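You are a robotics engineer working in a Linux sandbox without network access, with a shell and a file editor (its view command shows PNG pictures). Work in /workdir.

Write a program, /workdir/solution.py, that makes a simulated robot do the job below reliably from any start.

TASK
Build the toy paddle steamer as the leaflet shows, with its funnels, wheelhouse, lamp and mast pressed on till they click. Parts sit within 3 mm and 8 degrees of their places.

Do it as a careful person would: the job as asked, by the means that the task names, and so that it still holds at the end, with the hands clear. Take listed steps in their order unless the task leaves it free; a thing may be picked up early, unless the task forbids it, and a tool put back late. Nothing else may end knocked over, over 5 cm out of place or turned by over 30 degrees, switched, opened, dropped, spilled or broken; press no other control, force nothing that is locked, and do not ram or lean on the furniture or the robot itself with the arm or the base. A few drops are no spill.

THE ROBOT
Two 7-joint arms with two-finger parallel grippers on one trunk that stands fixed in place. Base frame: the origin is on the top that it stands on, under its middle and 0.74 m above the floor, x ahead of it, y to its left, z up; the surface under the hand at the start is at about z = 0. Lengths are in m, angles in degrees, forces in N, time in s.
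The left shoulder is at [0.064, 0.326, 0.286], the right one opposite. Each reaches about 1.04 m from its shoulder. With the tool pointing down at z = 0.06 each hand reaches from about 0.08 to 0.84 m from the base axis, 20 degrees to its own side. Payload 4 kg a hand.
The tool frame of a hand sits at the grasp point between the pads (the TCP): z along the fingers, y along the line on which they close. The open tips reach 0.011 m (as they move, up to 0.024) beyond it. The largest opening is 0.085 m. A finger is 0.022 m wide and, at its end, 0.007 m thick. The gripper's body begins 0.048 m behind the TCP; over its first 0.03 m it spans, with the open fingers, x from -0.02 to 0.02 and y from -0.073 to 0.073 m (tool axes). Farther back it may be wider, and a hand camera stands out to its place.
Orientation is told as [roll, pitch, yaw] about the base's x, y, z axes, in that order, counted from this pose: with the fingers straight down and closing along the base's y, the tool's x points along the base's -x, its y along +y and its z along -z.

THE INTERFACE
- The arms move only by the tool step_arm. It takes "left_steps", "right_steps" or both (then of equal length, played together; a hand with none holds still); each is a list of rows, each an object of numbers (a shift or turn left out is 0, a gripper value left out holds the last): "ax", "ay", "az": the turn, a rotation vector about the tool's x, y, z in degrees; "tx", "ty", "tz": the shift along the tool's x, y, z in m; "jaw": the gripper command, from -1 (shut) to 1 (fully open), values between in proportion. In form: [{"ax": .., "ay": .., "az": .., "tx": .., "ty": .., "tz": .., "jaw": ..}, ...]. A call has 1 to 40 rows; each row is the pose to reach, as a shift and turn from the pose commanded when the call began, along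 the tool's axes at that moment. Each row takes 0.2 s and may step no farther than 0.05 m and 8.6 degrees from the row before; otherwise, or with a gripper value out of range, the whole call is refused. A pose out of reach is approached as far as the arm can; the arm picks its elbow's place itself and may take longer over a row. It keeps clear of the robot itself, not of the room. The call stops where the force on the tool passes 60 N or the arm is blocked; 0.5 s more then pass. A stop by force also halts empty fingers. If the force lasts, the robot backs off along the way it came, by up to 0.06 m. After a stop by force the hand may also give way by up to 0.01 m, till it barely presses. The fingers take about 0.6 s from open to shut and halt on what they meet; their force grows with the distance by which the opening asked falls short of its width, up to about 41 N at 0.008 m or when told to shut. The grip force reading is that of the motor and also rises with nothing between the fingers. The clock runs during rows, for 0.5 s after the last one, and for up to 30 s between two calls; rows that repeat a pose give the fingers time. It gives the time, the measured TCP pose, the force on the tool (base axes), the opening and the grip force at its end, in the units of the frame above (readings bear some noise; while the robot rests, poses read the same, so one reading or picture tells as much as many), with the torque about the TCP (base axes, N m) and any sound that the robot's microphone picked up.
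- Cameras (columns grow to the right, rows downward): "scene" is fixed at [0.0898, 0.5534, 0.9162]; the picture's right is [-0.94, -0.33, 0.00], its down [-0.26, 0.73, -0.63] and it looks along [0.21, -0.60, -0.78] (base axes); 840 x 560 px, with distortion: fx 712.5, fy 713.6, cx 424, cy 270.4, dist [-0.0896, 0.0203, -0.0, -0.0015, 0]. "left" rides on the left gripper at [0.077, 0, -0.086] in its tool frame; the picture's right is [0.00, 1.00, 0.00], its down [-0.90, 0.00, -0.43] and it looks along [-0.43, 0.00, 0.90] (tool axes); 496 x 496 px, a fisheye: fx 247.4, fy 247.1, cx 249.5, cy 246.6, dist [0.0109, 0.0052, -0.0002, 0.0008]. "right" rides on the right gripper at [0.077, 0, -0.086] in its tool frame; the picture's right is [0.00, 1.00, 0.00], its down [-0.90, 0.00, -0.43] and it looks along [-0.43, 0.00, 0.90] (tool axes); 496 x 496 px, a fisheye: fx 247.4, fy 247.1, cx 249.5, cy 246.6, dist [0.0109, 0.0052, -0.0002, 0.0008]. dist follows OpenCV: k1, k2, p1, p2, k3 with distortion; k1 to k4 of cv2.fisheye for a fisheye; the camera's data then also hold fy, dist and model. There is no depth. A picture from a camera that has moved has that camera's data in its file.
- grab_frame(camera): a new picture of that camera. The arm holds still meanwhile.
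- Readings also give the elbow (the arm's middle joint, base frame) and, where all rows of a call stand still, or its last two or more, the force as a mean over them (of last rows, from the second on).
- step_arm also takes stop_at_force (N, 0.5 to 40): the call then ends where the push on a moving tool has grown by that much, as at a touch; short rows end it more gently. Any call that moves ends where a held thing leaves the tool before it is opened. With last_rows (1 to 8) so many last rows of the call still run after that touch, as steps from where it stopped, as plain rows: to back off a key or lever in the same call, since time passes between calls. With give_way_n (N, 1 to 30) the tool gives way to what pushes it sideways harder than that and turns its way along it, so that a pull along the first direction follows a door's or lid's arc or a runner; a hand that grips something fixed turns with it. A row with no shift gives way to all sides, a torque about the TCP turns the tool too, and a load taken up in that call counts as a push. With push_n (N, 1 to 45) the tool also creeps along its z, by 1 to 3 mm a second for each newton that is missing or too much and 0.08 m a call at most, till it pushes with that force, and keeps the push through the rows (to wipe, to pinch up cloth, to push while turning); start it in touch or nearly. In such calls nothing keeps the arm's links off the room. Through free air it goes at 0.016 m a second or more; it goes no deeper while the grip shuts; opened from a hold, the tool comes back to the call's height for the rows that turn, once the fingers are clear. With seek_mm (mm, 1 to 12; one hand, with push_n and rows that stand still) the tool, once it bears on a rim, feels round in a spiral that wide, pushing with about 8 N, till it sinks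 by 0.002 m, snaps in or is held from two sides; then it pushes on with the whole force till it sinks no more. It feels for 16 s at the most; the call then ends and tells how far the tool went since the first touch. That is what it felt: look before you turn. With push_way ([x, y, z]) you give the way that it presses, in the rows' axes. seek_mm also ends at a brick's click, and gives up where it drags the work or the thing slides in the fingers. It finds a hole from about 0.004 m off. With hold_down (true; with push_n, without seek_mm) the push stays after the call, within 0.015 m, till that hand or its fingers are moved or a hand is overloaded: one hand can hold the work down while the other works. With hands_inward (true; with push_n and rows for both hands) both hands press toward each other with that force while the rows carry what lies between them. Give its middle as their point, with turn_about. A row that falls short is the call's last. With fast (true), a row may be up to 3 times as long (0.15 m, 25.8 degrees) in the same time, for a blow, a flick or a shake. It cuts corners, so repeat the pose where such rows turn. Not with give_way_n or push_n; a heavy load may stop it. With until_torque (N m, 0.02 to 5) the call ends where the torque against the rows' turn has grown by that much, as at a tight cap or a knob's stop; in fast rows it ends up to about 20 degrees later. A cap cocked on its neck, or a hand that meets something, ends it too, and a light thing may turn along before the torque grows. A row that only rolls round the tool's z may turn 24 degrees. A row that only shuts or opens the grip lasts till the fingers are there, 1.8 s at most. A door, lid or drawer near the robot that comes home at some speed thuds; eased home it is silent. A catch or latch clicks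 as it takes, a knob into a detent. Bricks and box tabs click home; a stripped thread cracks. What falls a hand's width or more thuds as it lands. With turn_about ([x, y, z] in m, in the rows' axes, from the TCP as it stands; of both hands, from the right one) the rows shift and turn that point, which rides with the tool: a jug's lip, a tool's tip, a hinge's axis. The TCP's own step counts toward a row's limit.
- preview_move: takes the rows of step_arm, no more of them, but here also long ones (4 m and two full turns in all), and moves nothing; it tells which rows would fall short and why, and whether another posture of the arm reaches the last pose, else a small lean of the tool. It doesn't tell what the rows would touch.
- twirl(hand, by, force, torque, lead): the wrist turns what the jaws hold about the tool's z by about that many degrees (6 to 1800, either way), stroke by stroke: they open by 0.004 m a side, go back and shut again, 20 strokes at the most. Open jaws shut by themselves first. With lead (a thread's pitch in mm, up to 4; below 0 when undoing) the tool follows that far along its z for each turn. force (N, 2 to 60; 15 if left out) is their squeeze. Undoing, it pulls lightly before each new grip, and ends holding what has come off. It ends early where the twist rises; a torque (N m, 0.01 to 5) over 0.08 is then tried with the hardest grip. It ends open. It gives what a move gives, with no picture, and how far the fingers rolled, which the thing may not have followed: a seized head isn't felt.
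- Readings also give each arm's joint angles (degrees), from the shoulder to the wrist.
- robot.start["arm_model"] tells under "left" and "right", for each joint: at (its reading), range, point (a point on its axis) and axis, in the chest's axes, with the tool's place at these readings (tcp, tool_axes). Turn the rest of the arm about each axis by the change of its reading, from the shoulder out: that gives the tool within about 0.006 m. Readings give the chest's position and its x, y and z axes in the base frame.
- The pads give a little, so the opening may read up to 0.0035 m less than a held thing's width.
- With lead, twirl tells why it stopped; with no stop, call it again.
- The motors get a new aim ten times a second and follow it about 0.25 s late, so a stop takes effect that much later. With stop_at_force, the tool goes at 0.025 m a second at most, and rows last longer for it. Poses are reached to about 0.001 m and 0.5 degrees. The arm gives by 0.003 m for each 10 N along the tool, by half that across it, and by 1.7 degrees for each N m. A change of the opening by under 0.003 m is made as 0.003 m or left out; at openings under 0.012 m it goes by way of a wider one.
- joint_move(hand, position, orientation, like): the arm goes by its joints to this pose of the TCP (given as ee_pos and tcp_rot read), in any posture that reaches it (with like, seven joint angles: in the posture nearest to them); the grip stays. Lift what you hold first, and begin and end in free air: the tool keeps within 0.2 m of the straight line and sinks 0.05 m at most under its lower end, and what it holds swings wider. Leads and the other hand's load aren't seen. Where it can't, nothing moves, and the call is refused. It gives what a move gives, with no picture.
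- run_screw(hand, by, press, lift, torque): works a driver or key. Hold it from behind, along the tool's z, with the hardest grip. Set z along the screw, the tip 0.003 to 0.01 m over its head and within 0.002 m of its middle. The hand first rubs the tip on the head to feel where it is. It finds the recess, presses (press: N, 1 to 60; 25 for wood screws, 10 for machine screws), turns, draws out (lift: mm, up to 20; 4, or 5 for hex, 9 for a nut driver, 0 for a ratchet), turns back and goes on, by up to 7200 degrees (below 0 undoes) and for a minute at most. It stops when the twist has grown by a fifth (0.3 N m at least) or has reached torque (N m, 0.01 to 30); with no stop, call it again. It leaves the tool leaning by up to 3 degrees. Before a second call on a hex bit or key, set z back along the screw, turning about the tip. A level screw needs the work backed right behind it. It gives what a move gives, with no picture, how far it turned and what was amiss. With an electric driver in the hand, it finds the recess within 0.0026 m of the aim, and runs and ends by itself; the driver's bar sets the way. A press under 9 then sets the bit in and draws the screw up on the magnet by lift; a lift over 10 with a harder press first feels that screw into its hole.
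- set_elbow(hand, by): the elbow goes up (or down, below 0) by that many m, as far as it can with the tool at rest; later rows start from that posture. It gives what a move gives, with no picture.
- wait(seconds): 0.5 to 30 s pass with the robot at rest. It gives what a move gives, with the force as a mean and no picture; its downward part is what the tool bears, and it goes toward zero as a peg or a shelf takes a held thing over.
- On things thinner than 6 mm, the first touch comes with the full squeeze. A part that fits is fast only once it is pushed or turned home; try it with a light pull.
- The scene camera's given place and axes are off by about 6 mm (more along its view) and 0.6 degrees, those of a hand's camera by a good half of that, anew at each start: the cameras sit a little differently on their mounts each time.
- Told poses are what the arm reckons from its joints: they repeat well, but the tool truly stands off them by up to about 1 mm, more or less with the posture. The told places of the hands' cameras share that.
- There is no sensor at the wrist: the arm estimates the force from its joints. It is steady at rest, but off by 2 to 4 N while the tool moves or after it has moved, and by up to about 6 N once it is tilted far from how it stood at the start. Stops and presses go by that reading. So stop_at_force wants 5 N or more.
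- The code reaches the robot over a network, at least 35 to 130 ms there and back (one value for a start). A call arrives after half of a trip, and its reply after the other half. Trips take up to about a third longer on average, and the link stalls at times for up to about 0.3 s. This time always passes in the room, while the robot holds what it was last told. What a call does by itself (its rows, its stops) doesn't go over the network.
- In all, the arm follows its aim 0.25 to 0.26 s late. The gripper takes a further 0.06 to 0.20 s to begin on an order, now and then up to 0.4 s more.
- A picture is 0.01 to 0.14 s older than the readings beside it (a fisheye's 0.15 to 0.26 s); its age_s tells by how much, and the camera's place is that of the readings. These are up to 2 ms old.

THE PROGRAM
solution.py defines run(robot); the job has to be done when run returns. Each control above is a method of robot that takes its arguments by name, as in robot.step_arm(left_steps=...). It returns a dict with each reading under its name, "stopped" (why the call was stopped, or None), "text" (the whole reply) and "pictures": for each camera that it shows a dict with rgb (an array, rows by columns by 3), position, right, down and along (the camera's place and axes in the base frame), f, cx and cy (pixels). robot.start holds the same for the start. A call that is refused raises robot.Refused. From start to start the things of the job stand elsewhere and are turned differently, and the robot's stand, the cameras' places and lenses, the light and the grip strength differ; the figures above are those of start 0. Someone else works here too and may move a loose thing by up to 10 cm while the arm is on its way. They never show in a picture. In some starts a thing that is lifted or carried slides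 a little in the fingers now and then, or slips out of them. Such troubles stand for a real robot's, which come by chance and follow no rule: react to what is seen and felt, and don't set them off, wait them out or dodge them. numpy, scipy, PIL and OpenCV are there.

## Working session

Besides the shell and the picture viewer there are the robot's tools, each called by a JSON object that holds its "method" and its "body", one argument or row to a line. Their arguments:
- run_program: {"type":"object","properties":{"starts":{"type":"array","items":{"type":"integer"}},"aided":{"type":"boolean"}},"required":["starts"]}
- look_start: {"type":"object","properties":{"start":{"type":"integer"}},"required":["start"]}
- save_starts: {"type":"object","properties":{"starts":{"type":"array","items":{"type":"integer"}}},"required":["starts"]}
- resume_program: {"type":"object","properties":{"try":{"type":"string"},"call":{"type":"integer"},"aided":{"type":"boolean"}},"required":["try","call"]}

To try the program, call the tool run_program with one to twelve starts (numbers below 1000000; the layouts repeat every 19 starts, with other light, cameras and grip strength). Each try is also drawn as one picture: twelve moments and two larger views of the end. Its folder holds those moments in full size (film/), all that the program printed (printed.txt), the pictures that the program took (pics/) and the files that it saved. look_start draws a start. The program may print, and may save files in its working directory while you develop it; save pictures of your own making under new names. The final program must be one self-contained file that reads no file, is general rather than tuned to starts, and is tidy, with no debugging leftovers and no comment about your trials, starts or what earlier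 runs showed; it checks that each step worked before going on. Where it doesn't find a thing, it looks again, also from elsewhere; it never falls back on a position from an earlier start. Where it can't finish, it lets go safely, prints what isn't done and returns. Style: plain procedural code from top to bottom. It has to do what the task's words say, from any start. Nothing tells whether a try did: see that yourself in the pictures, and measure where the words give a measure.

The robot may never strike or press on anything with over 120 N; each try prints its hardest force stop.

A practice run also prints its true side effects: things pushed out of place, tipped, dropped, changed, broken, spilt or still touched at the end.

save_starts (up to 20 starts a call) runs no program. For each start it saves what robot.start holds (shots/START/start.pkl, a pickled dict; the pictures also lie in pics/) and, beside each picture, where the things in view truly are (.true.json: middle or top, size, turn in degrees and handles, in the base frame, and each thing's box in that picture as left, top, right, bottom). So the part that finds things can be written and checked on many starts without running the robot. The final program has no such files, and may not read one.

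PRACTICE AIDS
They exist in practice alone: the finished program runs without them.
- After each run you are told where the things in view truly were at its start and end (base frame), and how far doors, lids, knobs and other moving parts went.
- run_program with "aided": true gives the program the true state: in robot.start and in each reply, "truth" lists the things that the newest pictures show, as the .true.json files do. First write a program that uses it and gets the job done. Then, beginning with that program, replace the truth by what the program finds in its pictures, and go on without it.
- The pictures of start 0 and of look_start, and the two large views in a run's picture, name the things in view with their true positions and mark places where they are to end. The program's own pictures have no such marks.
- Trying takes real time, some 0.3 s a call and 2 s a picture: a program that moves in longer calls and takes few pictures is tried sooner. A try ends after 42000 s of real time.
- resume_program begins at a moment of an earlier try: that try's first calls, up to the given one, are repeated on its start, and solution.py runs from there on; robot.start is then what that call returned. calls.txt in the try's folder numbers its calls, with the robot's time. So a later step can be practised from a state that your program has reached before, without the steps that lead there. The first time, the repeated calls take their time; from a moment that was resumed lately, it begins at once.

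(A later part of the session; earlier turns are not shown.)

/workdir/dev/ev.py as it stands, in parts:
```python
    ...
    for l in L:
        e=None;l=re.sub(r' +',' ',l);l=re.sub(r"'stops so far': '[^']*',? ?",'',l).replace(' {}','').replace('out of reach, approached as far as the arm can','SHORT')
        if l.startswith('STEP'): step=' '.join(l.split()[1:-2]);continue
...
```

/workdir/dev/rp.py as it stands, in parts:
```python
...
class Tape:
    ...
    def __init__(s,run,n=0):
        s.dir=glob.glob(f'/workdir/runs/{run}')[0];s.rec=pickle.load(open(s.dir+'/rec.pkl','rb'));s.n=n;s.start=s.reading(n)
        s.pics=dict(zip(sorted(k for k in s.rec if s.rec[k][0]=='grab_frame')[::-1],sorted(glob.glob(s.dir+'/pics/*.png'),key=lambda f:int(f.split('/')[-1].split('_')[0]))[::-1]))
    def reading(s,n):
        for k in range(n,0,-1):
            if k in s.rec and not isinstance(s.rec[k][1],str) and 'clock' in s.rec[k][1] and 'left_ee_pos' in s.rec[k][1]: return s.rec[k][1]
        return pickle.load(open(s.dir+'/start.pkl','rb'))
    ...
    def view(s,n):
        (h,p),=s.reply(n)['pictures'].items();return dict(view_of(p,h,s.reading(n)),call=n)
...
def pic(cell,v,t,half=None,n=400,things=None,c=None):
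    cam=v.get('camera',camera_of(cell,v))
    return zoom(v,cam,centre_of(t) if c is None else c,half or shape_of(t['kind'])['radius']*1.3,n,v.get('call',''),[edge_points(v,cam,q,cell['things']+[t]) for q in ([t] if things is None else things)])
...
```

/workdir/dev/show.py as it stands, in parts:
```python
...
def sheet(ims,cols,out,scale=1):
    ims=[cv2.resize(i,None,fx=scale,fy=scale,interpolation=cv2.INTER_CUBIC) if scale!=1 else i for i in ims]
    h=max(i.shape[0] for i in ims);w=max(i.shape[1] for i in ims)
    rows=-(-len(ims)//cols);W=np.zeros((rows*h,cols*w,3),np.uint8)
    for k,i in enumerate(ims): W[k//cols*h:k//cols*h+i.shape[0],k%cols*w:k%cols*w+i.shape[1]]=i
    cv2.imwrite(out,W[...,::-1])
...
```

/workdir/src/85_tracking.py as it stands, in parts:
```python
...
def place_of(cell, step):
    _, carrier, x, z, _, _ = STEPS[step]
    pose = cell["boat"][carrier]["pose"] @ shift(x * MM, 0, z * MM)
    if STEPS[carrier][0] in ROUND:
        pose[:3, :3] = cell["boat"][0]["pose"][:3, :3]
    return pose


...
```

```bash
cd /workdir && grep -l preview runs/*/calls.txt 2>/dev/null | head; grep -h -i -m3 'preview\|would' runs/00[2-8]*/printed.txt | cut -c1-400 | head -8; for s in 105 101; do echo == $s; grep -v '^$' runs/016_start$s/printed.txt | sed 's/  */ /g' | awk '/found/,/STEP 2/' | cut -c1-330 | head -34; done
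```

```text
runs/006_start0/calls.txt
cross top 0 yaw0 [90. 52. -0. 79. -0. 49. 90.] right hand would fall short: row 5, 6, 7 (row 5: the arm would meet the other arm; short by 0.011 m and 3.0 degrees; no clear posture reaches the last pose from here)
cross top 0 yaw60 [ 90.  52.  -0.  79.  -0.  49. 150.] right hand would fall short: row 8, 9, 10 (row 8: the arm would meet the other arm; short by 0.015 m and 6.0 degrees; no clear posture reaches the last pose from here; it does with the tool turned by [8.0, 13.0, 0.0] degrees about the base axes)
cross top 8 yaw0 [90. 48. -0. 89. -0. 34. 90.] right hand would fall short: row 6, 7 (row 6: the arm would meet the robot's body; short by 0.043 m and 10.0 degrees; no clear posture reaches the last pose from here)
== 105
 found 64s upper deck 1.23 [ 266 -325 18] 0; axle 0.93 [276 205 37] 0; funnel 0.97 [370 142 21] 90; funnel 0.97 [ 391 -215 21] 90; lifeboat 1.13 [ 205 -155 15] 0; orange ring 0.96 [229 99 13] 0; wheelhouse 0.98 [559 290 15] 90; white ring 0.95 [ 326 -207 13] 0; roof 0.89 [317 346 11] 21; lamp 0.94 [440 190 17] 90; flag 0.97 [ 11
STEP 1 axle call 37
 plan axle (1.55, 'left', 0.006, 30, 0) 0.6s
 38 88s/619 r park 16 [ 379.4 -472.6 240.3] F [0. 1. 2.] w85.3 el36
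 39 97s/628 l travel 40 [230. 193.3 120.1] F [2. 1. 3.] w29.6 el39
 40 98s/630 l travel 3 [223.4 191.4 109.7] F [-0. -0. 4.] w29.6 el44
 close 42 True 1.02 [275.8 205.8 36.8] moved [1. 0.4 0. ] [-0. -0. -0.1]
 plan axle (1.06, 'left', 0.006, 30, 0) 0.6s
 43 103s/649 l take 2 [223.2 193.2 99.6] F [ 1. -0. 4.] w29.6 el44
 44 105s/651 l take 7 [223.4 193. 68.8] F [0. 1. 3.] w29.6 el44
 45 106s/654 l set_fingers 1 [223.5 193. 69. ] F [0. 1. 3.] w17.9 el43
 46 107s/657 l rise 3 [223.4 192.4 94. ] F [0. 1. 0.] w17.9 el44
 47 110s/663 l travel 12 [254.6 -5.8 101.8] F [1. 2. 6.] w17.9 el55
 50 118s/689 r look_across 30 [418.1 -70.1 80.6] F [-1. 1. 2.] w85.3 el88
 held True 0.86 hull [-0.4 0.1 0. ] [ 0. 0. -0.1] slid [-0.3 -0.5 0.1] [ 0.6 1.2 -0. ] off [-13.3 -0.9 19.8] [-0.5 0. -0. ]
 53 122s/705 l lower_onto_peg 9 [254.3 -5.5 101.8] F [-0. 1. 3.] w17.9 el55 {'stopped': 'stopped in row 3 (left hand): the force on the tool changed by as much as was asked; the commanded pose now li'}
 short 23.4
 54 123s/709 l rise 2 [254.9 -5.9 101.8] F [-1. 5. 18.] w17.9 el56
 55 127s/725 r park 16 [ 378.8 -473.1 240.1] F [1. 1. 1.] w85.3 el10
 56 129s/729 l travel 6 [254.5 -5.1 100.9] F [-0. 2. 20.] w17.9 el56
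 59 134s/749 r look_across 17 [418.3 -69. 79.8] F [-2. 2. -0.] w85.3 el90
 held True 0.85 hull [ 0.1 0.1 -0. ] [ 0. 0. -0.] slid [ 0.3 -0.2 -1.2] [-0.5 0.3 0.2] off [-12.4 -0.6 20. ] [ 0.2 0. -0. ]
 62 138s/762 l lower_onto_peg 10 [254.4 -5.3 100.8] F [-0. 0. 4.] w17.9 el57 {'stopped': 'stopped in row 3 (left hand): the force on the tool changed by as much as was asked; the commanded pose now li'}
 short 23.7
 63 139s/766 l rise 2 [254.6 -5.3 100.7] F [-2. 3. 21.] w17.9 el57
 64 143s/780 r park 16 [ 379.1 -472.9 240.8] F [ 0. 2. -0.] w85.3 el12
 65 145s/784 l travel 6 [254.4 -5.2 100.3] F [-0. 4. 22.] w17.9 el57
 68 150s/803 r look_across 17 [417.6 -68.7 80.4] F [-0. 1. -1.] w85.3 el93
 held True 0.85 hull [0.2 0.1 0. ] [-0. -0. -0.] slid [ 0.8 0. -0.4] [-0.3 0.6 0. ] off [-12.4 -0.7 20.3] [-0. 0. -0.2]
 71 154s/816 l lower_onto_peg 10 [253.3 -5.6 100.2] F [-1. 0. 3.] w17.9 el57 {'stopped': 'stopped in row 4 (left hand): the force on the tool changed by as much as was asked; the commanded pose now li'}
 short 23.8
 72 155s/818 l rise 2 [253.6 -5.6 100.1] F [-2. 2. 20.] w17.9 el57
 73 159s/830 r park 16 [ 378.2 -472.1 240.8] F [-1. 2. 1.] w85.3 el13
 74 160s/834 l travel 6 [253.6 -6.3 99.2] F [-1. 4. 21.] w17.9 el58
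== 101
 found 81s upper deck 1.26 [ 165 -311 17] 0; axle 0.98 [409 233 38] 2; funnel 1.03 [405 180 31] 0; funnel 0.98 [ 362 -207 21] 90; lifeboat 1.28 [ 205 -155 15] 0; orange ring 0.96 [263 144 13] 0; wheelhouse 1.30 [287 364 16] 117; white ring 0.96 [ 271 -220 13] 0; roof 1.02 [415 335 13] 0; lamp 0.90 [246 233 17] 90; flag 1.00 [ 37
STEP 1 axle call 38
 plan axle (1.46, 'left', 0.006, 13, 0) 0.7s
 39 97s/653 l travel 40 [358.3 225.6 117.3] F [2. 1. 2.] w30.0 el16
 40 98s/654 l travel 1 [358.8 225.7 111. ] F [ 2. -0. 3.] w30.0 el17
 close 42 True 1.06 [365.3 271.4 36.8] moved [37.1 45. 0.1] [-0.2 -0. -0.1]
 plan axle (1.1, 'left', 0.006, 15, 0) 0.6s
 43 116s/743 l travel 5 [313.9 263. 109.6] F [2. 0. 1.] w30.0 el16
 close 45 True 1.02 [365.4 271.2 36.8] moved [-0.2 -0.1 0. ] [-0. 0. 0.1]
 plan axle (1.07, 'left', 0.006, 15, 0) 0.6s
 46 121s/756 l take 2 [313.5 263. 99.4] F [0. 0. 3.] w30.0 el17
 47 123s/758 l take 6 [314.2 262.8 71.8] F [ 2. -0. 3.] w30.0 el23
 48 124s/762 l set_fingers 1 [314.3 262.6 73.2] F [ 2. -1. 3.] w18.0 el23
 49 125s/765 l rise 3 [313.9 262.7 98.7] F [1. 0. 2.] w18.0 el17
 50 129s/771 r park 16 [ 379.4 -472.3 240.4] F [ 0. 2. -1.] w85.2 el32
 51 133s/778 l travel 16 [254.9 -5.5 100.9] F [2. 0. 2.] w18.0 el10
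 54 141s/789 r look_across 30 [417.9 -69.5 80.9] F [-1. 1. -2.] w85.2 el104
 held True 0.89 hull [-0.1 0. 0. ] [-0. -0. -0.1] slid [-0.6 -0.3 -0.5] [0.4 0.8 0.1] off [-6.6 -1. 21.5] [-0.1 0. 0.1]
 57 145s/799 l lower_onto_peg 9 [255. -5.2 100.8] F [2. 1. 3.] w18.0 el10 {'stopped': 'stopped in row 4 (left hand): the force on the tool changed by as much as was asked; the commanded pose now li'}
 short 21.9
 58 146s/802 l rise 1 [256.3 -5.7 100.6] F [ 2. 3. 15.] w18.0 el10
 59 150s/814 r park 16 [ 379.3 -472.2 240.8] F [ 0. 1. -2.] w85.2 el17
 60 152s/818 l travel 6 [252.8 -4.2 99.6] F [ 2. 3. 11.] w18.0 el12
 63 158s/837 r look_across 17 [416.7 -68.1 79.1] F [1. 0. 0.] w85.2 el107
 held True 0.88 hull [0.1 0.2 0. ] [-0. 0. 0.] slid [ 0. -0.4 -0.4] [-0.7 0.7 0.2] off [-4.5 1.2 19.8] [0.8 0. 0.2]
 66 161s/851 l lower_onto_peg 9 [252.7 -4.7 99.6] F [2. 1. 2.] w18.0 el13 {'stopped': 'stopped in row 3 (left hand): the force on the tool changed by as much as was asked; the commanded pose now li'}
 short 21.2
 67 162s/854 l rise 1 [252.8 -4.5 99.3] F [ 2. 3. 12.] w18.0 el12
 68 167s/871 r park 16 [ 379. -472.2 240.4] F [ 0. 1. -1.] w85.2 el18
 69 168s/876 l travel 6 [253.6 -6.3 99.1] F [ 2. 2. 10.] w18.0 el13
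 72 174s/899 r look_across 17 [418.3 -69.2 79. ] F [ 2. 0. -1.] w85.2 el108
 held True 0.87 hull [-0. -0.2 0. ] [-0. -0. 0.] slid [-0.2 -0.1 -0.2] [-0.1 0.9 -0.1] off [-6.1 -0.5 20.2] [-0.3 0. -0.1]
 75 178s/916 l lower_onto_peg 9 [254. -6. 98.9] F [2. 1. 1.] w18.0 el13 {'stopped': 'stopped in row 3 (left hand): the force on the tool changed by as much as was asked; the commanded pose now li'}
 short 20.8
```

```bash
cd /workdir && ls runs/016_start105/pics | head -50 | tr '\n' ' '; ls runs/016_start105 runs/016_start101; grep found runs/016_start105/printed.txt | head -1; cat > /tmp/a.py <<'E'
import cv2,glob,numpy as np
ims=[]
for s,idx in((105,(13,14)),(101,(14,15))):
    f=sorted(glob.glob(f'/workdir/runs/016_start{s}/pics/*.png'),key=lambda f:int(f.split('/')[-1].split('_')[0]));f=[x for x in f if not x.split('/')[-1].startswith('000')]
    print([f[i] for i in idx]);ims.append(np.hstack([cv2.imread(f[i]) for i in idx]))
cv2.imwrite('/workdir/pics/a.png',cv2.resize(np.vstack(ims),None,fx=1.3,fy=1.3))
E
python /tmp/a.py
```

```text
000_left.json 000_left.png 000_right.json 000_right.png 000_scene.json 000_scene.png 003_left.json 003_left.png 007_left.json 007_left.png 010_left.json 010_left.png 014_left.json 014_left.png 018_left.json 018_left.png 022_left.json 022_left.png 025_right.json 025_right.png 029_right.json 029_right.png 032_right.json 032_right.png 037_right.json 037_right.png 041_right.json 041_right.png 045_right.json 045_right.png 052_left.json 052_left.png 061_left.json 061_left.png 065_right.json 065_right.png 072_left.json 072_left.png 076_right.json 076_right.png 083_left.json 083_left.png 087_right.json 087_right.png 094_left.json 094_left.png 097_right.json 097_right.png 104_left.json 104_left.png runs/016_start101:
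cell161.pkl
cell183.pkl
cell208.pkl
cell231.pkl
cell254.pkl
cell277.pkl
cell305.pkl
cell38.pkl
pics
printed.txt
rec.pkl
solution.py
start.pkl

runs/016_start105:
cell37.pkl
pics
printed.txt
rec.pkl
solution.py
start.pkl
  found 64s upper deck 1.23 [ 266 -325   18] 0; axle 0.93 [276 205  37] 0; funnel 0.97 [370 142  21] 90; funnel 0.97 [ 391 -215   21] 90; lifeboat 1.13 [ 205 -155   15] 0; orange ring 0.96 [229  99  13] 0; wheelhouse 0.98 [559 290  15] 90; white ring 0.95 [ 326 -207   13] 0; roof 0.89 [317 346  11] 21; lamp 0.94 [440 190  17] 90; flag 0.97 [ 112 -248   10] 0; barrel 1.01 [ 568 -255   10] 0; funnel top 1.01 [167 -85  14] 1; funnel top 0.99 [168 -84  14] 172
['/workdir/runs/016_start105/pics/061_left.png', '/workdir/runs/016_start105/pics/065_right.png']
['/workdir/runs/016_start101/pics/067_left.png', '/workdir/runs/016_start101/pics/071_right.png']
```

View /workdir/pics/a.png

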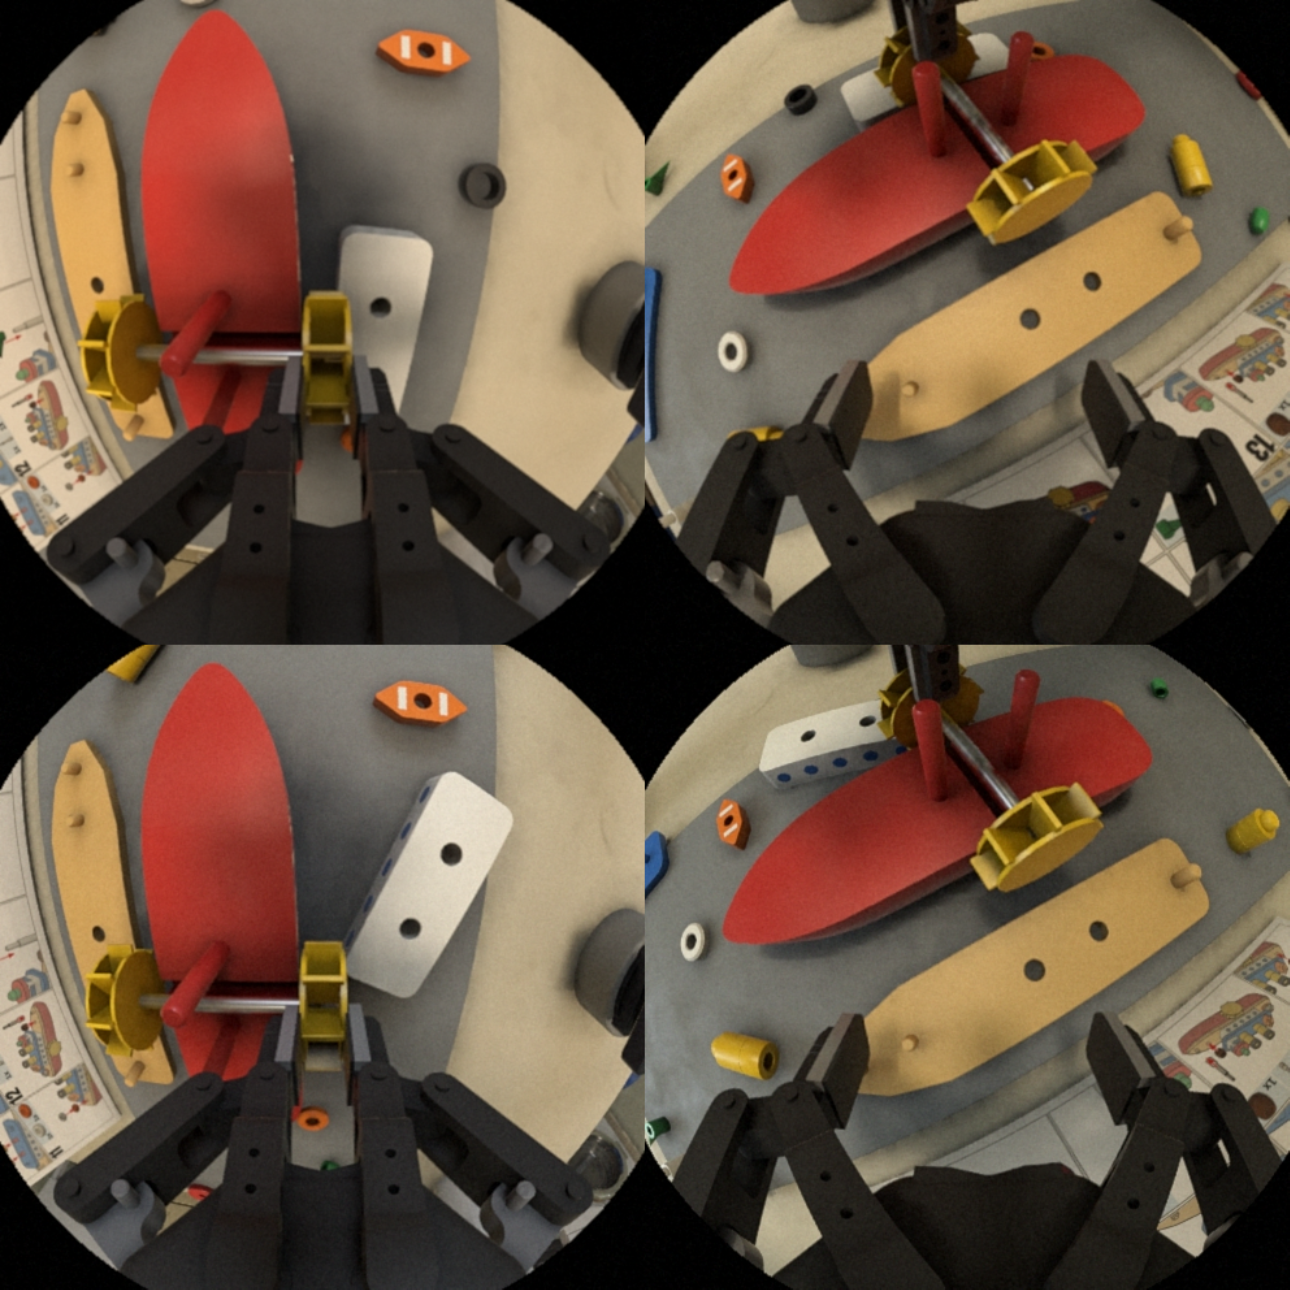

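```bash
cd /workdir && f(){ grep -v '^$' runs/016_start$1/printed.txt | sed "s/  */ /g;s/'stops so far': '[^']*'//;s/stopped in row//;s/the force on the tool changed by as much.*/touch/;s/out of reach, approached as far as the arm can//" | awk "/STEP $2 /,/STEP $3 /" | cut -c1-200 | head -$4; }; f 99 9 10 62; echo; f 97 9 11 70
```

```text
STEP 9 wheelhouse call 223
 plan wheelhouse (3.75, 'right', 0.006, 30, 60) 0.4s
 224 476s/1446 l park 17 [379.6 472.5 240.5] F [-0. -0. -1.] w85.2 el19
 225 480s/1450 r travel 15 [338.7 310.1 85.2] F [-0. -0. -1.] w46.4 el36
 close 227 True 1.15 [341.6 311.7 24. ] moved [0. 0.5 0.5] [-0.4 -0. -0. ]
 plan wheelhouse (3.26, 'right', 0.006, 30, 60) 0.1s
 228 486s/1461 r take 2 [337.8 309.5 74. ] F [-0. -1. -1.] w46.4 el33
 229 488s/1463 r take 7 [337.9 310.3 40.4] F [ 1. 0. -0.] w46.4 el28
 230 489s/1466 r set_fingers 1 [337.8 310.4 40.6] F [ 0. 0. -0.] w34.0 el28
 231 490s/1468 r rise 3 [337.7 310. 66.1] F [ 0. 1. -2.] w34.0 el31
 232 495s/1479 r travel 22 [354.7 -77.7 134.5] F [-1. 0. -2.] w34.0 el321
 235 500s/1491 l look_across 16 [452.5 81.9 159.2] F [1. 0. 2.] w85.2 el18
 held True 1.18 hull [-0.5 -0.1 -0. ] [ 0. 0. -0.1] slid [ 0.3 -0.8 -1.2] [0.1 1.7 0.2] off [ 1.7 -0.2 15.6] [-0. -1.5 -0.2]
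 238 505s/1504 r lower_onto_peg 8 [354.4 -77.6 126. ] F [-1. 0. -3.] w34.0 el327 {'stopped': ' 8 (right hand): touch
 short 7.3
 239 506s/1506 r rise 1 [354.1 -77.3 131.5] F [-0. 1. -2.] w34.0 el328
 240 511s/1515 r raise_elbow 0 [353.9 -76.8 131.9] F [-2. 1. -2.] w34.0 el96
 241 512s/1518 r travel 6 [354.9 -76.3 135.2] F [-1. 1. 0.] w34.0 el95
 held True 1.17 hull [-0.4 0.3 0. ] [-0. -0. -0.] slid [0.5 0.2 0. ] [-0.1 0.3 -0.2] off [ 0.1 -0.4 16.2] [-0.1 -0.2 0.5]
 246 519s/1538 r lower_onto_peg 7 [355. -76.2 126.9] F [-1. 1. -0.] w34.0 el97 {'stopped': ' 7 (right hand): touch
 short 7.6
 247 519s/1539 r rise 1 [355. -76.3 132.3] F [-1. 1. -1.] w34.0 el95
 248 521s/1543 r travel 6 [355. -76.5 135.6] F [-1. 0. 0.] w34.0 el94
 held True 1.13 hull [-0. 0.1 0. ] [ 0. -0. -0.] slid [-0.1 0.2 0.2] [-0.1 0.1 -0.1] off [ 0. -0.2 16.4] [0. 0.1 0.1]
 253 528s/1561 r lower_onto_peg 8 [355.8 -75.9 126.8] F [-1. 1. -3.] w34.0 el95 {'stopped': ' 8 (right hand): touch
 short 7.3
 254 528s/1563 r rise 1 [355.8 -76. 132.3] F [-0. 1. -2.] w34.0 el94
 255 530s/1567 r travel 6 [355.6 -77.1 135.9] F [-0. 1. -1.] w34.0 el92
 held True 1.11 hull [ 0. -0.1 0. ] [ 0. -0. -0.] slid [-0.1 0.3 0.4] [0.1 0.1 0. ] off [ 0.6 0. 16.3] [ 0. -0.1 -0.7]
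 260 536s/1585 r lower_onto_peg 8 [355.1 -75.4 127.2] F [-1. 0. -1.] w34.0 el92 {'stopped': ' 8 (right hand): touch
 short 7.8
 261 537s/1587 r rise 1 [354.8 -75.6 132.4] F [-1. 1. -1.] w34.0 el92
 262 539s/1591 r travel 6 [356. -76. 135.6] F [-1. 0. -1.] w34.0 el91
 held True 1.1 hull [-0.2 -0. 0. ] [-0. -0. 0.] slid [-0.4 0.1 -0.1] [-0.1 -0.2 0.2] off [-0. 0.2 16.7] [-0.5 0.5 0.3]
 267 545s/1608 r lower_onto_peg 8 [354.9 -76.6 122.2] F [-1. 1. -2.] w34.0 el92
 268 547s/1614 r lower_onto_peg 3 [355.4 -76.5 121.5] F [-1. 1. 2.] w34.0 el93 {'stopped': ' 3 (right hand): touch
 short 2.1
 269 548s/1623 r press 6 [355.4 -76.7 119.1] F [-0. -3. 30.] w34.0 el93 {'heard': 'snap'}
 270 550s/1628 r set_fingers 1 [355.5 -76.7 119.5] F [-1. 0. -2.] w39.2 el92
 271 552s/1630 r rise 4 [355.2 -76. 156.5] F [-1. 0. -1.] w39.2 el85
 seen wheelhouse True True 1.27 hull [0.2 0.1 0. ] [-0. -0. -0.1] off [-0.4 0.2 0.7] [ 0.1 -0.1 -0.9]
STEP 10 roof call 275

STEP 9 wheelhouse call 223
 plan wheelhouse (4.61, 'left', 0.006, 53, 38) 0.4s
 224 475s/1557 l travel 27 [386.5 243.7 84.3] F [0. 2. 2.] w46.5 el119
 close 226 True 0.97 [390.9 247.2 24. ] moved [-0. -0.7 0.2] [-0.4 -0. 0. ]
 plan wheelhouse (4.14, 'left', 0.006, 53, 38) 0.2s
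 227 481s/1576 l take 2 [386.3 243.8 74.2] F [-2. 1. 3.] w46.5 el124
 228 483s/1578 l take 7 [386. 243.7 43. ] F [0. 1. 2.] w46.5 el137
 229 484s/1581 l set_fingers 1 [386.3 243.2 43.9] F [-0. -0. 3.] w34.0 el137
 230 486s/1585 l rise 3 [386.3 243.8 69. ] F [-2. 2. -2.] w34.0 el129
 231 487s/1587 l raise_elbow 0 [386.3 243.5 69.3] F [-0. 1. -1.] w34.0 el57
 232 490s/1592 r park 11 [ 379.5 -472.4 240. ] F [0. 1. 0.] w85.1 el1
 233 499s/1608 l travel 40 [330.7 -43.5 186.7] F [-2. 2. -0.] w34.0 el87
 234 501s/1612 l travel 8 [305. -80. 138.4] F [-2. 0. 1.] w34.0 el93
 237 505s/1621 r look_across 40 [ 388.1 -363.2 233.9] F [-1. 0. 0.] w85.1 el10 {'right hand ': 'row 12 (row 12: the arm would meet the other arm; short by 0.003 m and 1.0 degrees)'}
 held True 1.11 hull [0.5 0.2 0. ] [-0. 0. 0.1] slid [-0.1 -0.3 -0.1] [ 0.4 -0.1 0. ] off [-0.5 -0.5 17. ] [-0.3 0. 0.2]
 240 510s/1632 l lower_onto_peg 8 [305.5 -80.6 124.7] F [-1. 0. 0.] w34.0 el114
 241 511s/1638 l lower_onto_peg 3 [305.6 -80.6 123.2] F [-0. -1. 5.] w34.0 el115
 short 1.6
 242 513s/1646 l press 6 [305.7 -81.2 121.1] F [-4. 1. 31.] w34.0 el114 {'heard': 'snap'}
 243 515s/1652 l set_fingers 1 [305.9 -81.4 121.6] F [-2. -1. -0.] w39.3 el113
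 244 516s/1654 l rise 4 [305.5 -80.9 155.1] F [-2. 1. -2.] w39.3 el110
 seen wheelhouse True True 1.07 hull [ 0.2 -0. 0. ] [ 0. 0. -0.] off [-0. 0. 0.1] [-0.1 0.2 -0.2]
STEP 10 roof call 248
 plan roof (2.18, 'left', 0.006, 8, 7) 6.0s
 249 527s/1673 l raise_elbow 0 [305.6 -80.9 154.5] F [-2. 1. -1.] w39.3 el36
 250 529s/1675 r park 5 [ 379.4 -473.1 239.7] F [-0. 2. 1.] w85.1 el1
 251 535s/1682 l travel 29 [484. 297.5 64.5] F [ 0. -2. -0.] w52.1 el43
 close 253 True 0.99 [470.3 298.3 8.8] moved [-0.6 0.3 -0.1] [-1.7 -1. 0. ]
 plan roof (1.72, 'left', 0.006, 7, 7) 4.0s
 254 543s/1704 l take 2 [482. 298.1 55. ] F [-0. -1. 1.] w52.1 el45
 255 544s/1706 l take 6 [481.9 298.2 28.6] F [ 0. -2. 1.] w52.1 el45
 256 545s/1708 l set_fingers 1 [482. 298.2 28.5] F [-0. -2. 1.] w39.3 el45
 257 546s/1711 l rise 3 [481.7 298.4 54.1] F [ 0. -1. -2.] w39.3 el45
 258 551s/1720 l travel 19 [309.2 -67.2 171.4] F [ 0. -0. 3.] w39.3 el77
 261 556s/1732 r look_across 17 [ 149. -136.2 187.4] F [-1. 2. 2.] w85.1 el34
 held True 0.87 hull [-0.1 0. 0. ] [ 0. -0. -0.1] slid [-0.4 -0.4 -0.2] [0.8 1.1 0.9] off [ 1.1 0.3 25.6] [ 0.7 -1.1 -0. ]
 264 561s/1742 l lower_onto_peg 7 [309.8 -66.7 159.1] F [-0. -1. 2.] w38.9 el80
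 265 562s/1748 l lower_onto_peg 5 [310.2 -66.8 154. ] F [-0. 0. 2.] w38.9 el80 {'stopped': ' 4 (left hand): touch
 short 8.0
 266 564s/1754 l rise 3 [309.3 -67.7 170.2] F [ 1. 0. -5.] w38.9 el79
 267 565s/1761 l travel 4 [308.5 -66.9 173.7] F [-0. -2. 0.] w38.9 el78
 held True 1.0 hull [ 3.1 -1.9 0. ] [-0. 0. 1.5] slid [ 1.2 -0.9 -1.6] [-1.4 -2.2 -1.8] off [-1.5 0.9 29.8] [-1.1 2.7 -0. ]
 272 571s/1790 l lower_onto_peg 8 [308.4 -68.5 166.7] F [-1. -2. 1.] w38.9 el73 {'stopped': ' 7 (left hand): touch
 short 22.5
 273 572s/1794 l rise 1 [308.1 -67. 167.7] F [-1. -2. 0.] w38.9 el74
 274 574s/1801 l travel 5 [306.6 -66.8 171.5] F [ 1. -1. 1.] w38.9 el86
 held True 1.0 hull [ 3.7 -0.2 0. ] [0. 0. 0.3] slid [0.1 0.3 0.2] [ 0.2 -1.4 0. ] off [-4.6 2.2 27.3] [ 0.7 1.1 -0. ]
 279 579s/1826 l line_up 1 [306.6 -70.9 170.9] F [ 1. -2. -0.] w38.9 el86
 held True 0.97 hull [ 6.4 -0.2 0. ] [ 0. 0. -0.] slid [-0.2 -0.2 0.3] [-0.1 -0.6 -0.1] off [-7. 3.7 26.4] [ 0.2 0.6 -0. ]
 284 583s/1851 l line_up 1 [307.5 -78.2 170.7] F [ 0. -1. -1.] w38.9 el86
 held True 0.98 hull [0. 0. 0.] [-0. 0. 0.] slid [ 0.2 -0.1 -0.6] [0. 0.8 0.6] off [ 0. 0.3 26.5] [-0.2 -0.7 -0. ]
 289 590s/1877 l lower_onto_peg 7 [308.1 -77.5 158.2] F [ 1. -1. 2.] w38.9 el87
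 290 591s/1882 l lower_onto_peg 5 [308. -78.1 145.6] F [ 0. -1. 5.] w38.9 el87
 short 1.3
 291 592s/1885 l set_fingers 1 [307.9 -77.9 145.7] F [ 1. -1. 0.] w44.9 el87
 292 594s/1887 l rise 4 [308.2 -78. 195.1] F [ 2. -0. -2.] w44.9 el83
 seen roof True True 0.96 hull [-0.1 -0. 0. ] [ 0. -0. -0.] off [-0.6 0.1 0.1] [-1. 0.4 0. ]
STEP 11 lifeboat call 296
```

```bash
cd /workdir && cat > /tmp/a.py <<'E'
exec(open('/workdir/dev/rp.py').read())
T=Tape('016_start97',248)
fs=sorted(glob.glob(T.dir+'/pics/*.png'),key=lambda f:int(f.split('/')[-1].split('_')[0]));fs=[f for f in fs if '/000_' not in f]
T.pics=dict(zip(sorted(k for k in T.rec if T.rec[k][0]=='grab_frame'),fs))
cell=T.cell(248);c=place_of(cell,10)[:3,3]+.01*Z
ims=[]
for n in (260,263,269,271,276,278):
    v=T.view(n);ims.append(pic(cell,v,cell['boat'][9],.07,450,[cell['boat'][9]],c))
sheet(ims,3,'/workdir/pics/a.png')
for n in (264,265,266): print(T.rec[n][1]['text'][:1500].replace('\n',' | ')[:900]);print()
E
OMP_NUM_THREADS=1 python /tmp/a.py 2>&1 | tail -20
```

```text
clock: 560.9 | left_ee_pos: [0.3098, -0.0667, 0.1591] | left_tcp_rot: [0.8, 6.3, 119.5] | left_wrist_force: [-0.5, -1.3, 1.7] | left_ft_torque: [0.23, -0.18, 0.04] | left_gripper_width: 0.0389 | left_grip_force: 37.1 | left_joint angles: [36.5, 30.1, -29.7, 100.9, 18.9, 47.4, -13.7] | left_elbow: [0.231, 0.211, 0.651] | right_ee_pos: [0.1493, -0.136, 0.1876] | right_tcp_rot: [29.9, -0.1, -90.1] | right_wrist_force: [-0.6, 1.6, 2.5] | right_ft_torque: [-0.16, 0.13, -0.26] | right_gripper_width: 0.0851 | right_grip_force: 0.0 | right_joint angles: [56.4, 5.7, -54.3, 139.4, 39.8, 56.6, -49.3] | right_elbow: [0.087, -0.3039, 0.7049] | left joints allow a turn about the tool's z of: [230.0, -230.0] | chest position: [0.0, 0.0, 0.2857] | chest axes: [[1.0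, 0.0, 0.0], [0.0, 1.0, 0.0], [0.0, 0.0, 1.0]]

clock: 562.2 | left_ee_pos: [0.3102, -0.0668, 0.154] | left_tcp_rot: [0.7, 6.4, 119.5] | left_wrist_force: [-0.3, 0.5, 1.8] | left_ft_torque: [0.03, -0.2, 0.07] | left_gripper_width: 0.0389 | left_grip_force: 37.4 | left_joint angles: [36.7, 30.5, -29.4, 101.4, 19.3, 46.5, -14.0] | left_elbow: [0.233, 0.2089, 0.65] | right_ee_pos: [0.1493, -0.136, 0.1876] | right_tcp_rot: [29.9, -0.1, -90.1] | right_wrist_force: [-0.6, 1.5, 2.5] | right_ft_torque: [-0.13, 0.11, -0.25] | right_gripper_width: 0.0851 | right_grip_force: 0.1 | right_joint angles: [56.4, 5.7, -54.3, 139.4, 39.8, 56.6, -49.3] | right_elbow: [0.087, -0.3039, 0.7049] | left joints allow a turn about the tool's z of: [230.0, -230.0] | chest position: [0.0, 0.0, 0.2857] | chest axes: [[1.0, 0.0, 0.0], [0.0, 1.0, 0.0], [0.0, 0.0, 1.0]] | stopped in row 4 (left hand): the force on the tool changed by as much as was asked; the comman

clock: 563.6 | left_ee_pos: [0.3093, -0.0677, 0.1702] | left_tcp_rot: [0.9, 6.5, 119.6] | left_wrist_force: [1.1, 0.0, -4.6] | left_ft_torque: [-0.09, 0.09, -0.07] | left_gripper_width: 0.0389 | left_grip_force: 36.4 | left_joint angles: [36.1, 29.1, -30.2, 100.2, 18.1, 48.8, -13.1] | left_elbow: [0.2269, 0.2159, 0.6548] | right_ee_pos: [0.1493, -0.136, 0.1876] | right_tcp_rot: [29.9, -0.1, -90.1] | right_wrist_force: [-0.7, 1.6, 2.5] | right_ft_torque: [-0.14, 0.11, -0.25] | right_gripper_width: 0.0851 | right_grip_force: 0.0 | right_joint angles: [56.4, 5.7, -54.3, 139.4, 39.8, 56.6, -49.3] | right_elbow: [0.087, -0.3039, 0.7049] | left joints allow a turn about the tool's z of: [230.0, -230.0] | chest position: [0.0, 0.0, 0.2857] | chest axes: [[1.0, 0.0, 0.0], [0.0, 1.0, 0.0], [0.0, 0.0, 1.0]]
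```

View /workdir/pics/a.png

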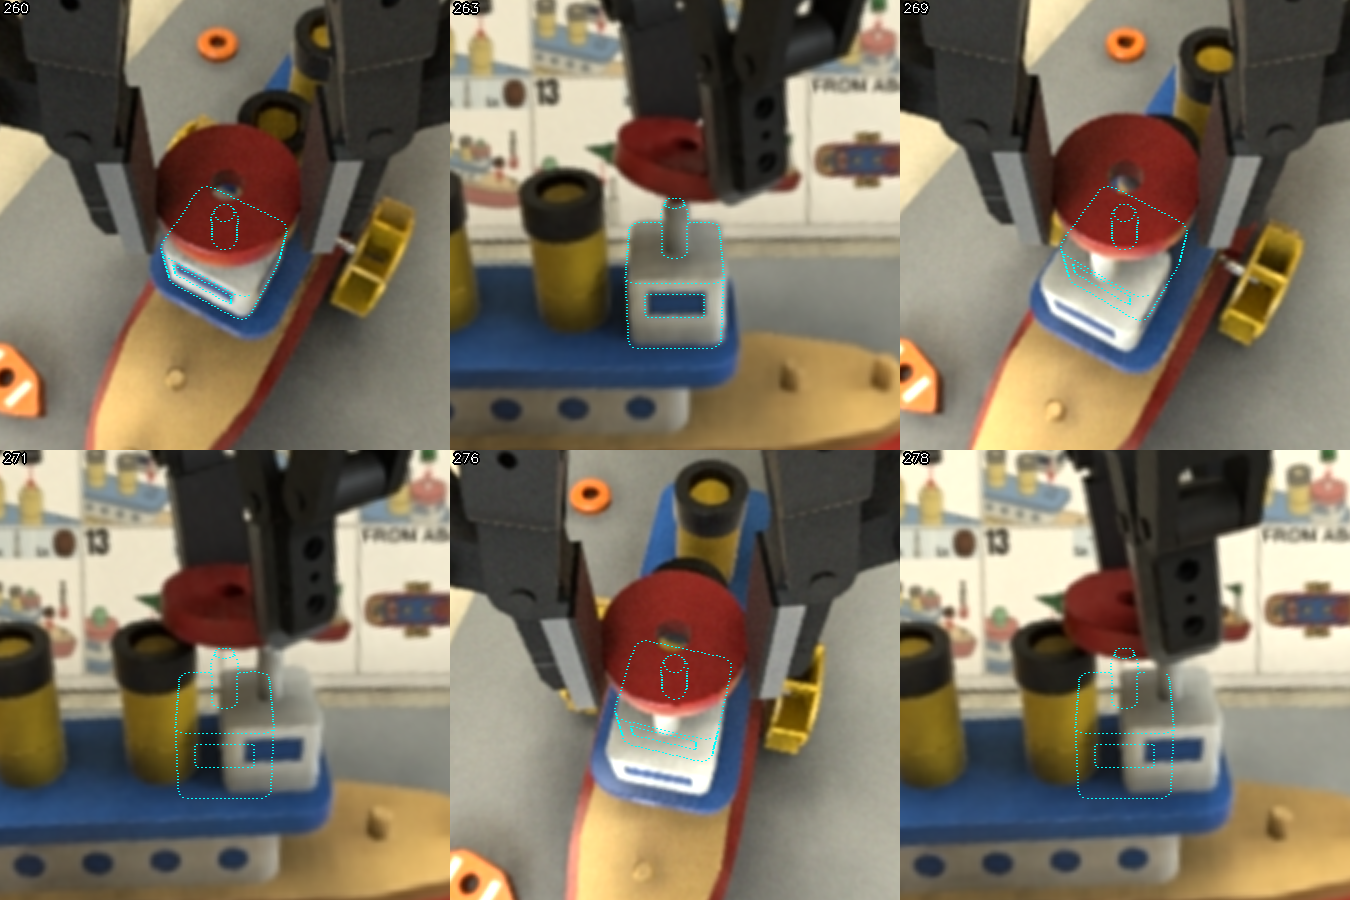

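```bash
cd /workdir && python - <<'E'
import re
s=open('dev/rp.py').read()
old=s[s.index("        s.pics=dict("):s.index("    def reading")]
new='''        fs=[f for f in sorted(glob.glob(s.dir+'/pics/*.png'),key=lambda f:int(f.split('/')[-1].split('_')[0])) if '/000_' not in f];ks=sorted(k for k in s.rec if s.rec[k][0]=='grab_frame')
        s.pics=dict(zip(ks,fs)) if min(s.rec)==1 else dict(zip(ks[::-1],fs[::-1]))
'''
open('dev/rp.py','w').write(s.replace(old,new))
E
cat > /tmp/a.py <<'E'
exec(open('/workdir/dev/rp.py').read())
T=Tape('016_start106',0)
for n in (238,239,240,241): print(n,[l for l in T.rec[n][1]['text'].split('\n') if not l.startswith(('left','chest','right_j','right_el','right j'))])
E
OMP_NUM_THREADS=1 python /tmp/a.py 2>&1 | tail -20; grep -h -A1 ' press ' runs/016*/printed.txt | sed "s/  */ /g;s/'stops so far': '[^']*'//;s/'head pan[^}]*//" | grep -v '^--' | cut -c1-110 | awk '{$2="";print}' | head -90
```

```text
238 ['clock: 519.0', 'right_ee_pos: [0.3045, -0.0817, 0.1148]', 'right_tcp_rot: [-10.0, -83.7, 100.5]', 'right_wrist_force: [-2.0, -2.0, 7.5]', 'right_ft_torque: [-0.03, 0.27, -0.16]', 'right_gripper_width: 0.0339', 'right_grip_force: 40.8']
239 ['clock: 520.8', 'right_ee_pos: [0.3035, -0.082, 0.1134]', 'right_tcp_rot: [-16.1, -85.1, 106.4]', 'right_wrist_force: [-0.6, -4.6, 29.4]', 'right_mean force: [-0.39, -5.02, 26.82]', 'right_ft_torque: [0.4, 0.22, -0.29]', 'right_gripper_width: 0.0339', 'right_grip_force: 41.5']
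240 ['clock: 522.5', 'right_ee_pos: [0.3031, -0.0816, 0.111]', 'right_tcp_rot: [-28.0, -87.4, 118.1]', 'right_wrist_force: [2.1, -5.2, 43.4]', 'right_mean force: [1.79, -8.49, 43.26]', 'right_ft_torque: [0.62, 0.59, -0.36]', 'right_gripper_width: 0.0339', 'right_grip_force: 41.5', 'heard: snap']
241 ['clock: 524.0', 'right_ee_pos: [0.302, -0.0814, 0.1055]', 'right_tcp_rot: [-13.0, -87.2, 103.6]', 'right_wrist_force: [-1.9, -8.0, 32.4]', 'right_mean force: [-1.23, -6.55, 34.32]', 'right_ft_torque: [0.52, 0.61, 0.04]', 'right_gripper_width: 0.0398', 'right_grip_force: 0.5']
143  l press 6 [316.3 36.7 124.8] F [-3. 8. 29.] w23.7 el16 {'heard': 'snap'}
144  l set_fingers 1 [316.2 36.9 124.9] F [-3. 1. -1.] w28.3 el16
166  r press 6 [315.1 -44.9 129.8] F [-2. -5. 29.] w23.7 el89 {'heard': 'snap'}
167  r set_fingers 1 [315.1 -45.5 129.8] F [-0. -1. 1.] w29.1 el88
261  l press 6 [305.7 -80.3 120.6] F [-4. 3. 31.] w34.1 el170 {'heard': 'snap'}
262  l set_fingers 1 [305.4 -80.2 121.4] F [-1. 1. -0.] w39.3 el170
248  l press 6 [304.8 17.1 137.3] F [-3. 7. 30.] w24.0 el6 {'heard': 'snap'}
249  l set_fingers 1 [305.3 17. 137.3] F [-0. 1. 3.] w29.6 el6
271  r press 6 [320.2 -40.8 124.2] F [ 2. -2. 30.] w23.6 el5 {'heard': 'snap'}
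272  r set_fingers 1 [320.2 -40.7 124.2] F [3. 1. 0.] w28.4 el7
146  r press 6 [359.4 -2.9 128.7] F [ 0. -4. 30.] w23.8 el169 {'heard': 'snap'}
147  r set_fingers 1 [359.6 -3.4 128.7] F [-0. 1. 0.] w29.3 el170
172  r press 6 [360.3 -48.2 126.6] F [ 1. -3. 30.] w23.0 el18 {'heard': 'snap'}
173  r set_fingers 1 [360.3 -48.3 126.6] F [ 0. 1. -0.] w28.5 el17
241  l press 6 [356.7 -43.4 123.4] F [-5. 4. 29.] w33.9 el54 {'heard': 'snap'}
242  l set_fingers 1 [356.5 -42.9 123.7] F [-2. 1. 1.] w39.4 el54
317  l press 6 [338.6 -66.8 150.2] F [-2. -2. 29.] w16.0 el62 {'heard': 'snap'}
318  l set_fingers 1 [338.7 -66.7 150.9] F [ 0. -2. -0.] w20.7 el62
145  l press 6 [313.9 33. 124.8] F [ 4. 4. 30.] w24.0 el171 {}
146  l set_fingers 1 [313.9 33.1 124.9] F [1. 0. 1.] w28.8 el170 {}
169  r press 6 [315.2 -45.3 129.8] F [-0. 0. 30.] w23.5 el94 {}
170  r set_fingers 1 [315.4 -45.8 129.8] F [-1. 2. 0.] w28.3 el94 {}
301  l press 6 [305.8 -74.4 123.3] F [-4. 2. 30.] w34.1 el66 {}
302  l set_fingers 1 [306.3 -74.6 123.9] F [-0. -2. -2.] w39.1 el66 {}
150  r press 6 [310.7 -2.8 131.6] F [-0. -0. 29.] w23.7 el67 {'heard': 'snap'}
151  r set_fingers 1 [311.1 -3.1 131.6] F [-1. 4. 4.] w29.1 el67
172  r press 6 [318.1 -41.1 133.7] F [-0. 2. 29.] w23.7 el214 {'heard': 'snap'}
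173  r set_fingers 1 [318.3 -41.7 133.7] F [0. 4. 4.] w29.1 el213
242  r press 6 [304.9 -82.6 113.7] F [-1. -1. 30.] w34.1 el364
243  r press 6 [303.6 -82.8 111.7] F [ 2. 1. 45.] w34.1 el368 {'heard': 'snap'}
244  r set_fingers 1 [302.4 -82.3 106.1] F [-2. 2. 33.] w39.3 el365
316  l press 6 [297.1 -76.8 154.9] F [-0. 3. 29.] w16.1 el15 {'heard': 'snap'}
317  l set_fingers 1 [296.9 -77. 155.5] F [ 1. -1. -0.] w21.6 el14
148  r press 6 [314.2 2.1 129. ] F [-3. -6. 31.] w24.2 el65 {'heard': 'snap'}
149  r set_fingers 1 [314.1 2.1 129.2] F [-1. -0. 2.] w29.3 el65
170  r press 6 [315.2 -45.3 126.4] F [-0. -4. 29.] w23.8 el67 {'heard': 'snap'}
171  r set_fingers 1 [315.3 -45.6 126.1] F [-1. 1. 2.] w29.3 el67
239  r press 6 [303.5 -82. 113.4] F [-1. -5. 29.] w33.9 el103
240  r press 6 [303.1 -81.6 111. ] F [ 2. -5. 43.] w33.9 el108 {'heard': 'snap'}
241  r set_fingers 1 [302. -81.4 105.5] F [-2. -8. 32.] w39.8 el106
144  l press 6 [315.7 32.9 118.6] F [ 2. -1. 29.] w24.0 el276 {'heard': 'snap'}
145  l set_fingers 1 [315.7 33.1 118.6] F [-1. -4. 0.] w28.7 el276
169  l press 6 [294.1 -46.9 128.6] F [-4. 5. 30.] w23.6 el19 {'heard': 'snap'}
170  l set_fingers 1 [294.1 -46.8 128.5] F [0. 2. 1.] w28.4 el19
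244  l press 6 [305.3 -77.1 122. ] F [-3. 4. 32.] w34.0 el98 {'heard': 'snap'}
245  l set_fingers 1 [305.4 -77.2 122.7] F [-0. 1. 1.] w39.3 el98
323  r press 6 [310.7 -81.2 146. ] F [ 6. 2. 25.] w16.0 el13 {'heard': 'snap'}
324  r set_fingers 1 [310.6 -81.2 145.7] F [5. 4. 2.] w20.7 el13
151  l press 6 [359.1 34.8 121.6] F [-1. 4. 30.] w23.9 el332 {'heard': 'snap'}
152  l set_fingers 1 [359. 35. 121.7] F [-2. 2. 2.] w28.8 el332
174  r press 6 [356.4 -23.8 136.9] F [-6. -3. 29.] w23.6 el90 {'heard': 'snap'}
175  r set_fingers 1 [356.4 -24.2 136.9] F [ 1. 2. -2.] w28.5 el90
278  l press 6 [353.9 -78.2 121.8] F [-0. -0. 9.] w34.1 el129 {'left hand out of reach, approached a
279  l press 6 [354. -78.1 121.7] F [-2. 0. 12.] w34.1 el128 {'left hand out of reach, approached as
280  l set_fingers 1 [354.1 -78.3 122. ] F [ 0. -1. 2.] w39.1 el128
289  r press 6 [356.2 -60.7 161.4] F [-6. -5. 30.] w0.0 el62 {'heard': 'snap'}
290  r rise 1 [356.5 -60.3 175.3] F [-0. 1. 0.] w0.0 el61
143  l press 6 [316.1 36.1 126.4] F [ 2. 1. 29.] w23.8 el21 {'heard': 'snap'}
144  l set_fingers 1 [316.1 36.5 126.4] F [ 0. -2. 0.] w29.0 el21
167  r press 6 [319.9 -41.8 123.8] F [-2. -2. 30.] w23.8 el190 {'heard': 'snap'}
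168  r set_fingers 1 [320. -41.9 123.8] F [-3. 2. 1.] w29.0 el190
242  l press 6 [305.7 -81.2 121.1] F [-4. 1. 31.] w34.0 el114 {'heard': 'snap'}
243  l set_fingers 1 [305.9 -81.4 121.6] F [-2. -1. -0.] w39.3 el113
198  l press 6 [367.1 30. 128. ] F [-1. 4. 30.] w24.1 el99 {'heard': 'snap'}
199  l set_fingers 1 [367. 30.2 128.1] F [-1. 0. 2.] w29.1 el99
221  l press 6 [345.9 -44.9 128.6] F [-8. 2. 29.] w23.5 el87 {'heard': 'snap'}
222  l set_fingers 1 [345.7 -44.8 128.3] F [-3. -1. 0.] w28.3 el87
149  l press 6 [361. 37.9 125.9] F [ 2. 6. 31.] w23.6 el11 {'heard': 'snap'}
150  l set_fingers 1 [361.1 38.3 125.9] F [3. 1. 2.] w28.4 el11
173  r press 6 [359.4 -43.2 121.1] F [ 0. -2. 29.] w24.0 el224 {'heard': 'snap'}
174  r set_fingers 1 [359.6 -42.9 121.1] F [-2. 1. -1.] w28.8 el224
269  r press 6 [355.4 -76.7 119.1] F [-0. -3. 30.] w34.0 el93 {'heard': 'snap'}
270  r set_fingers 1 [355.5 -76.7 119.5] F [-1. 0. -2.] w39.2 el92
```

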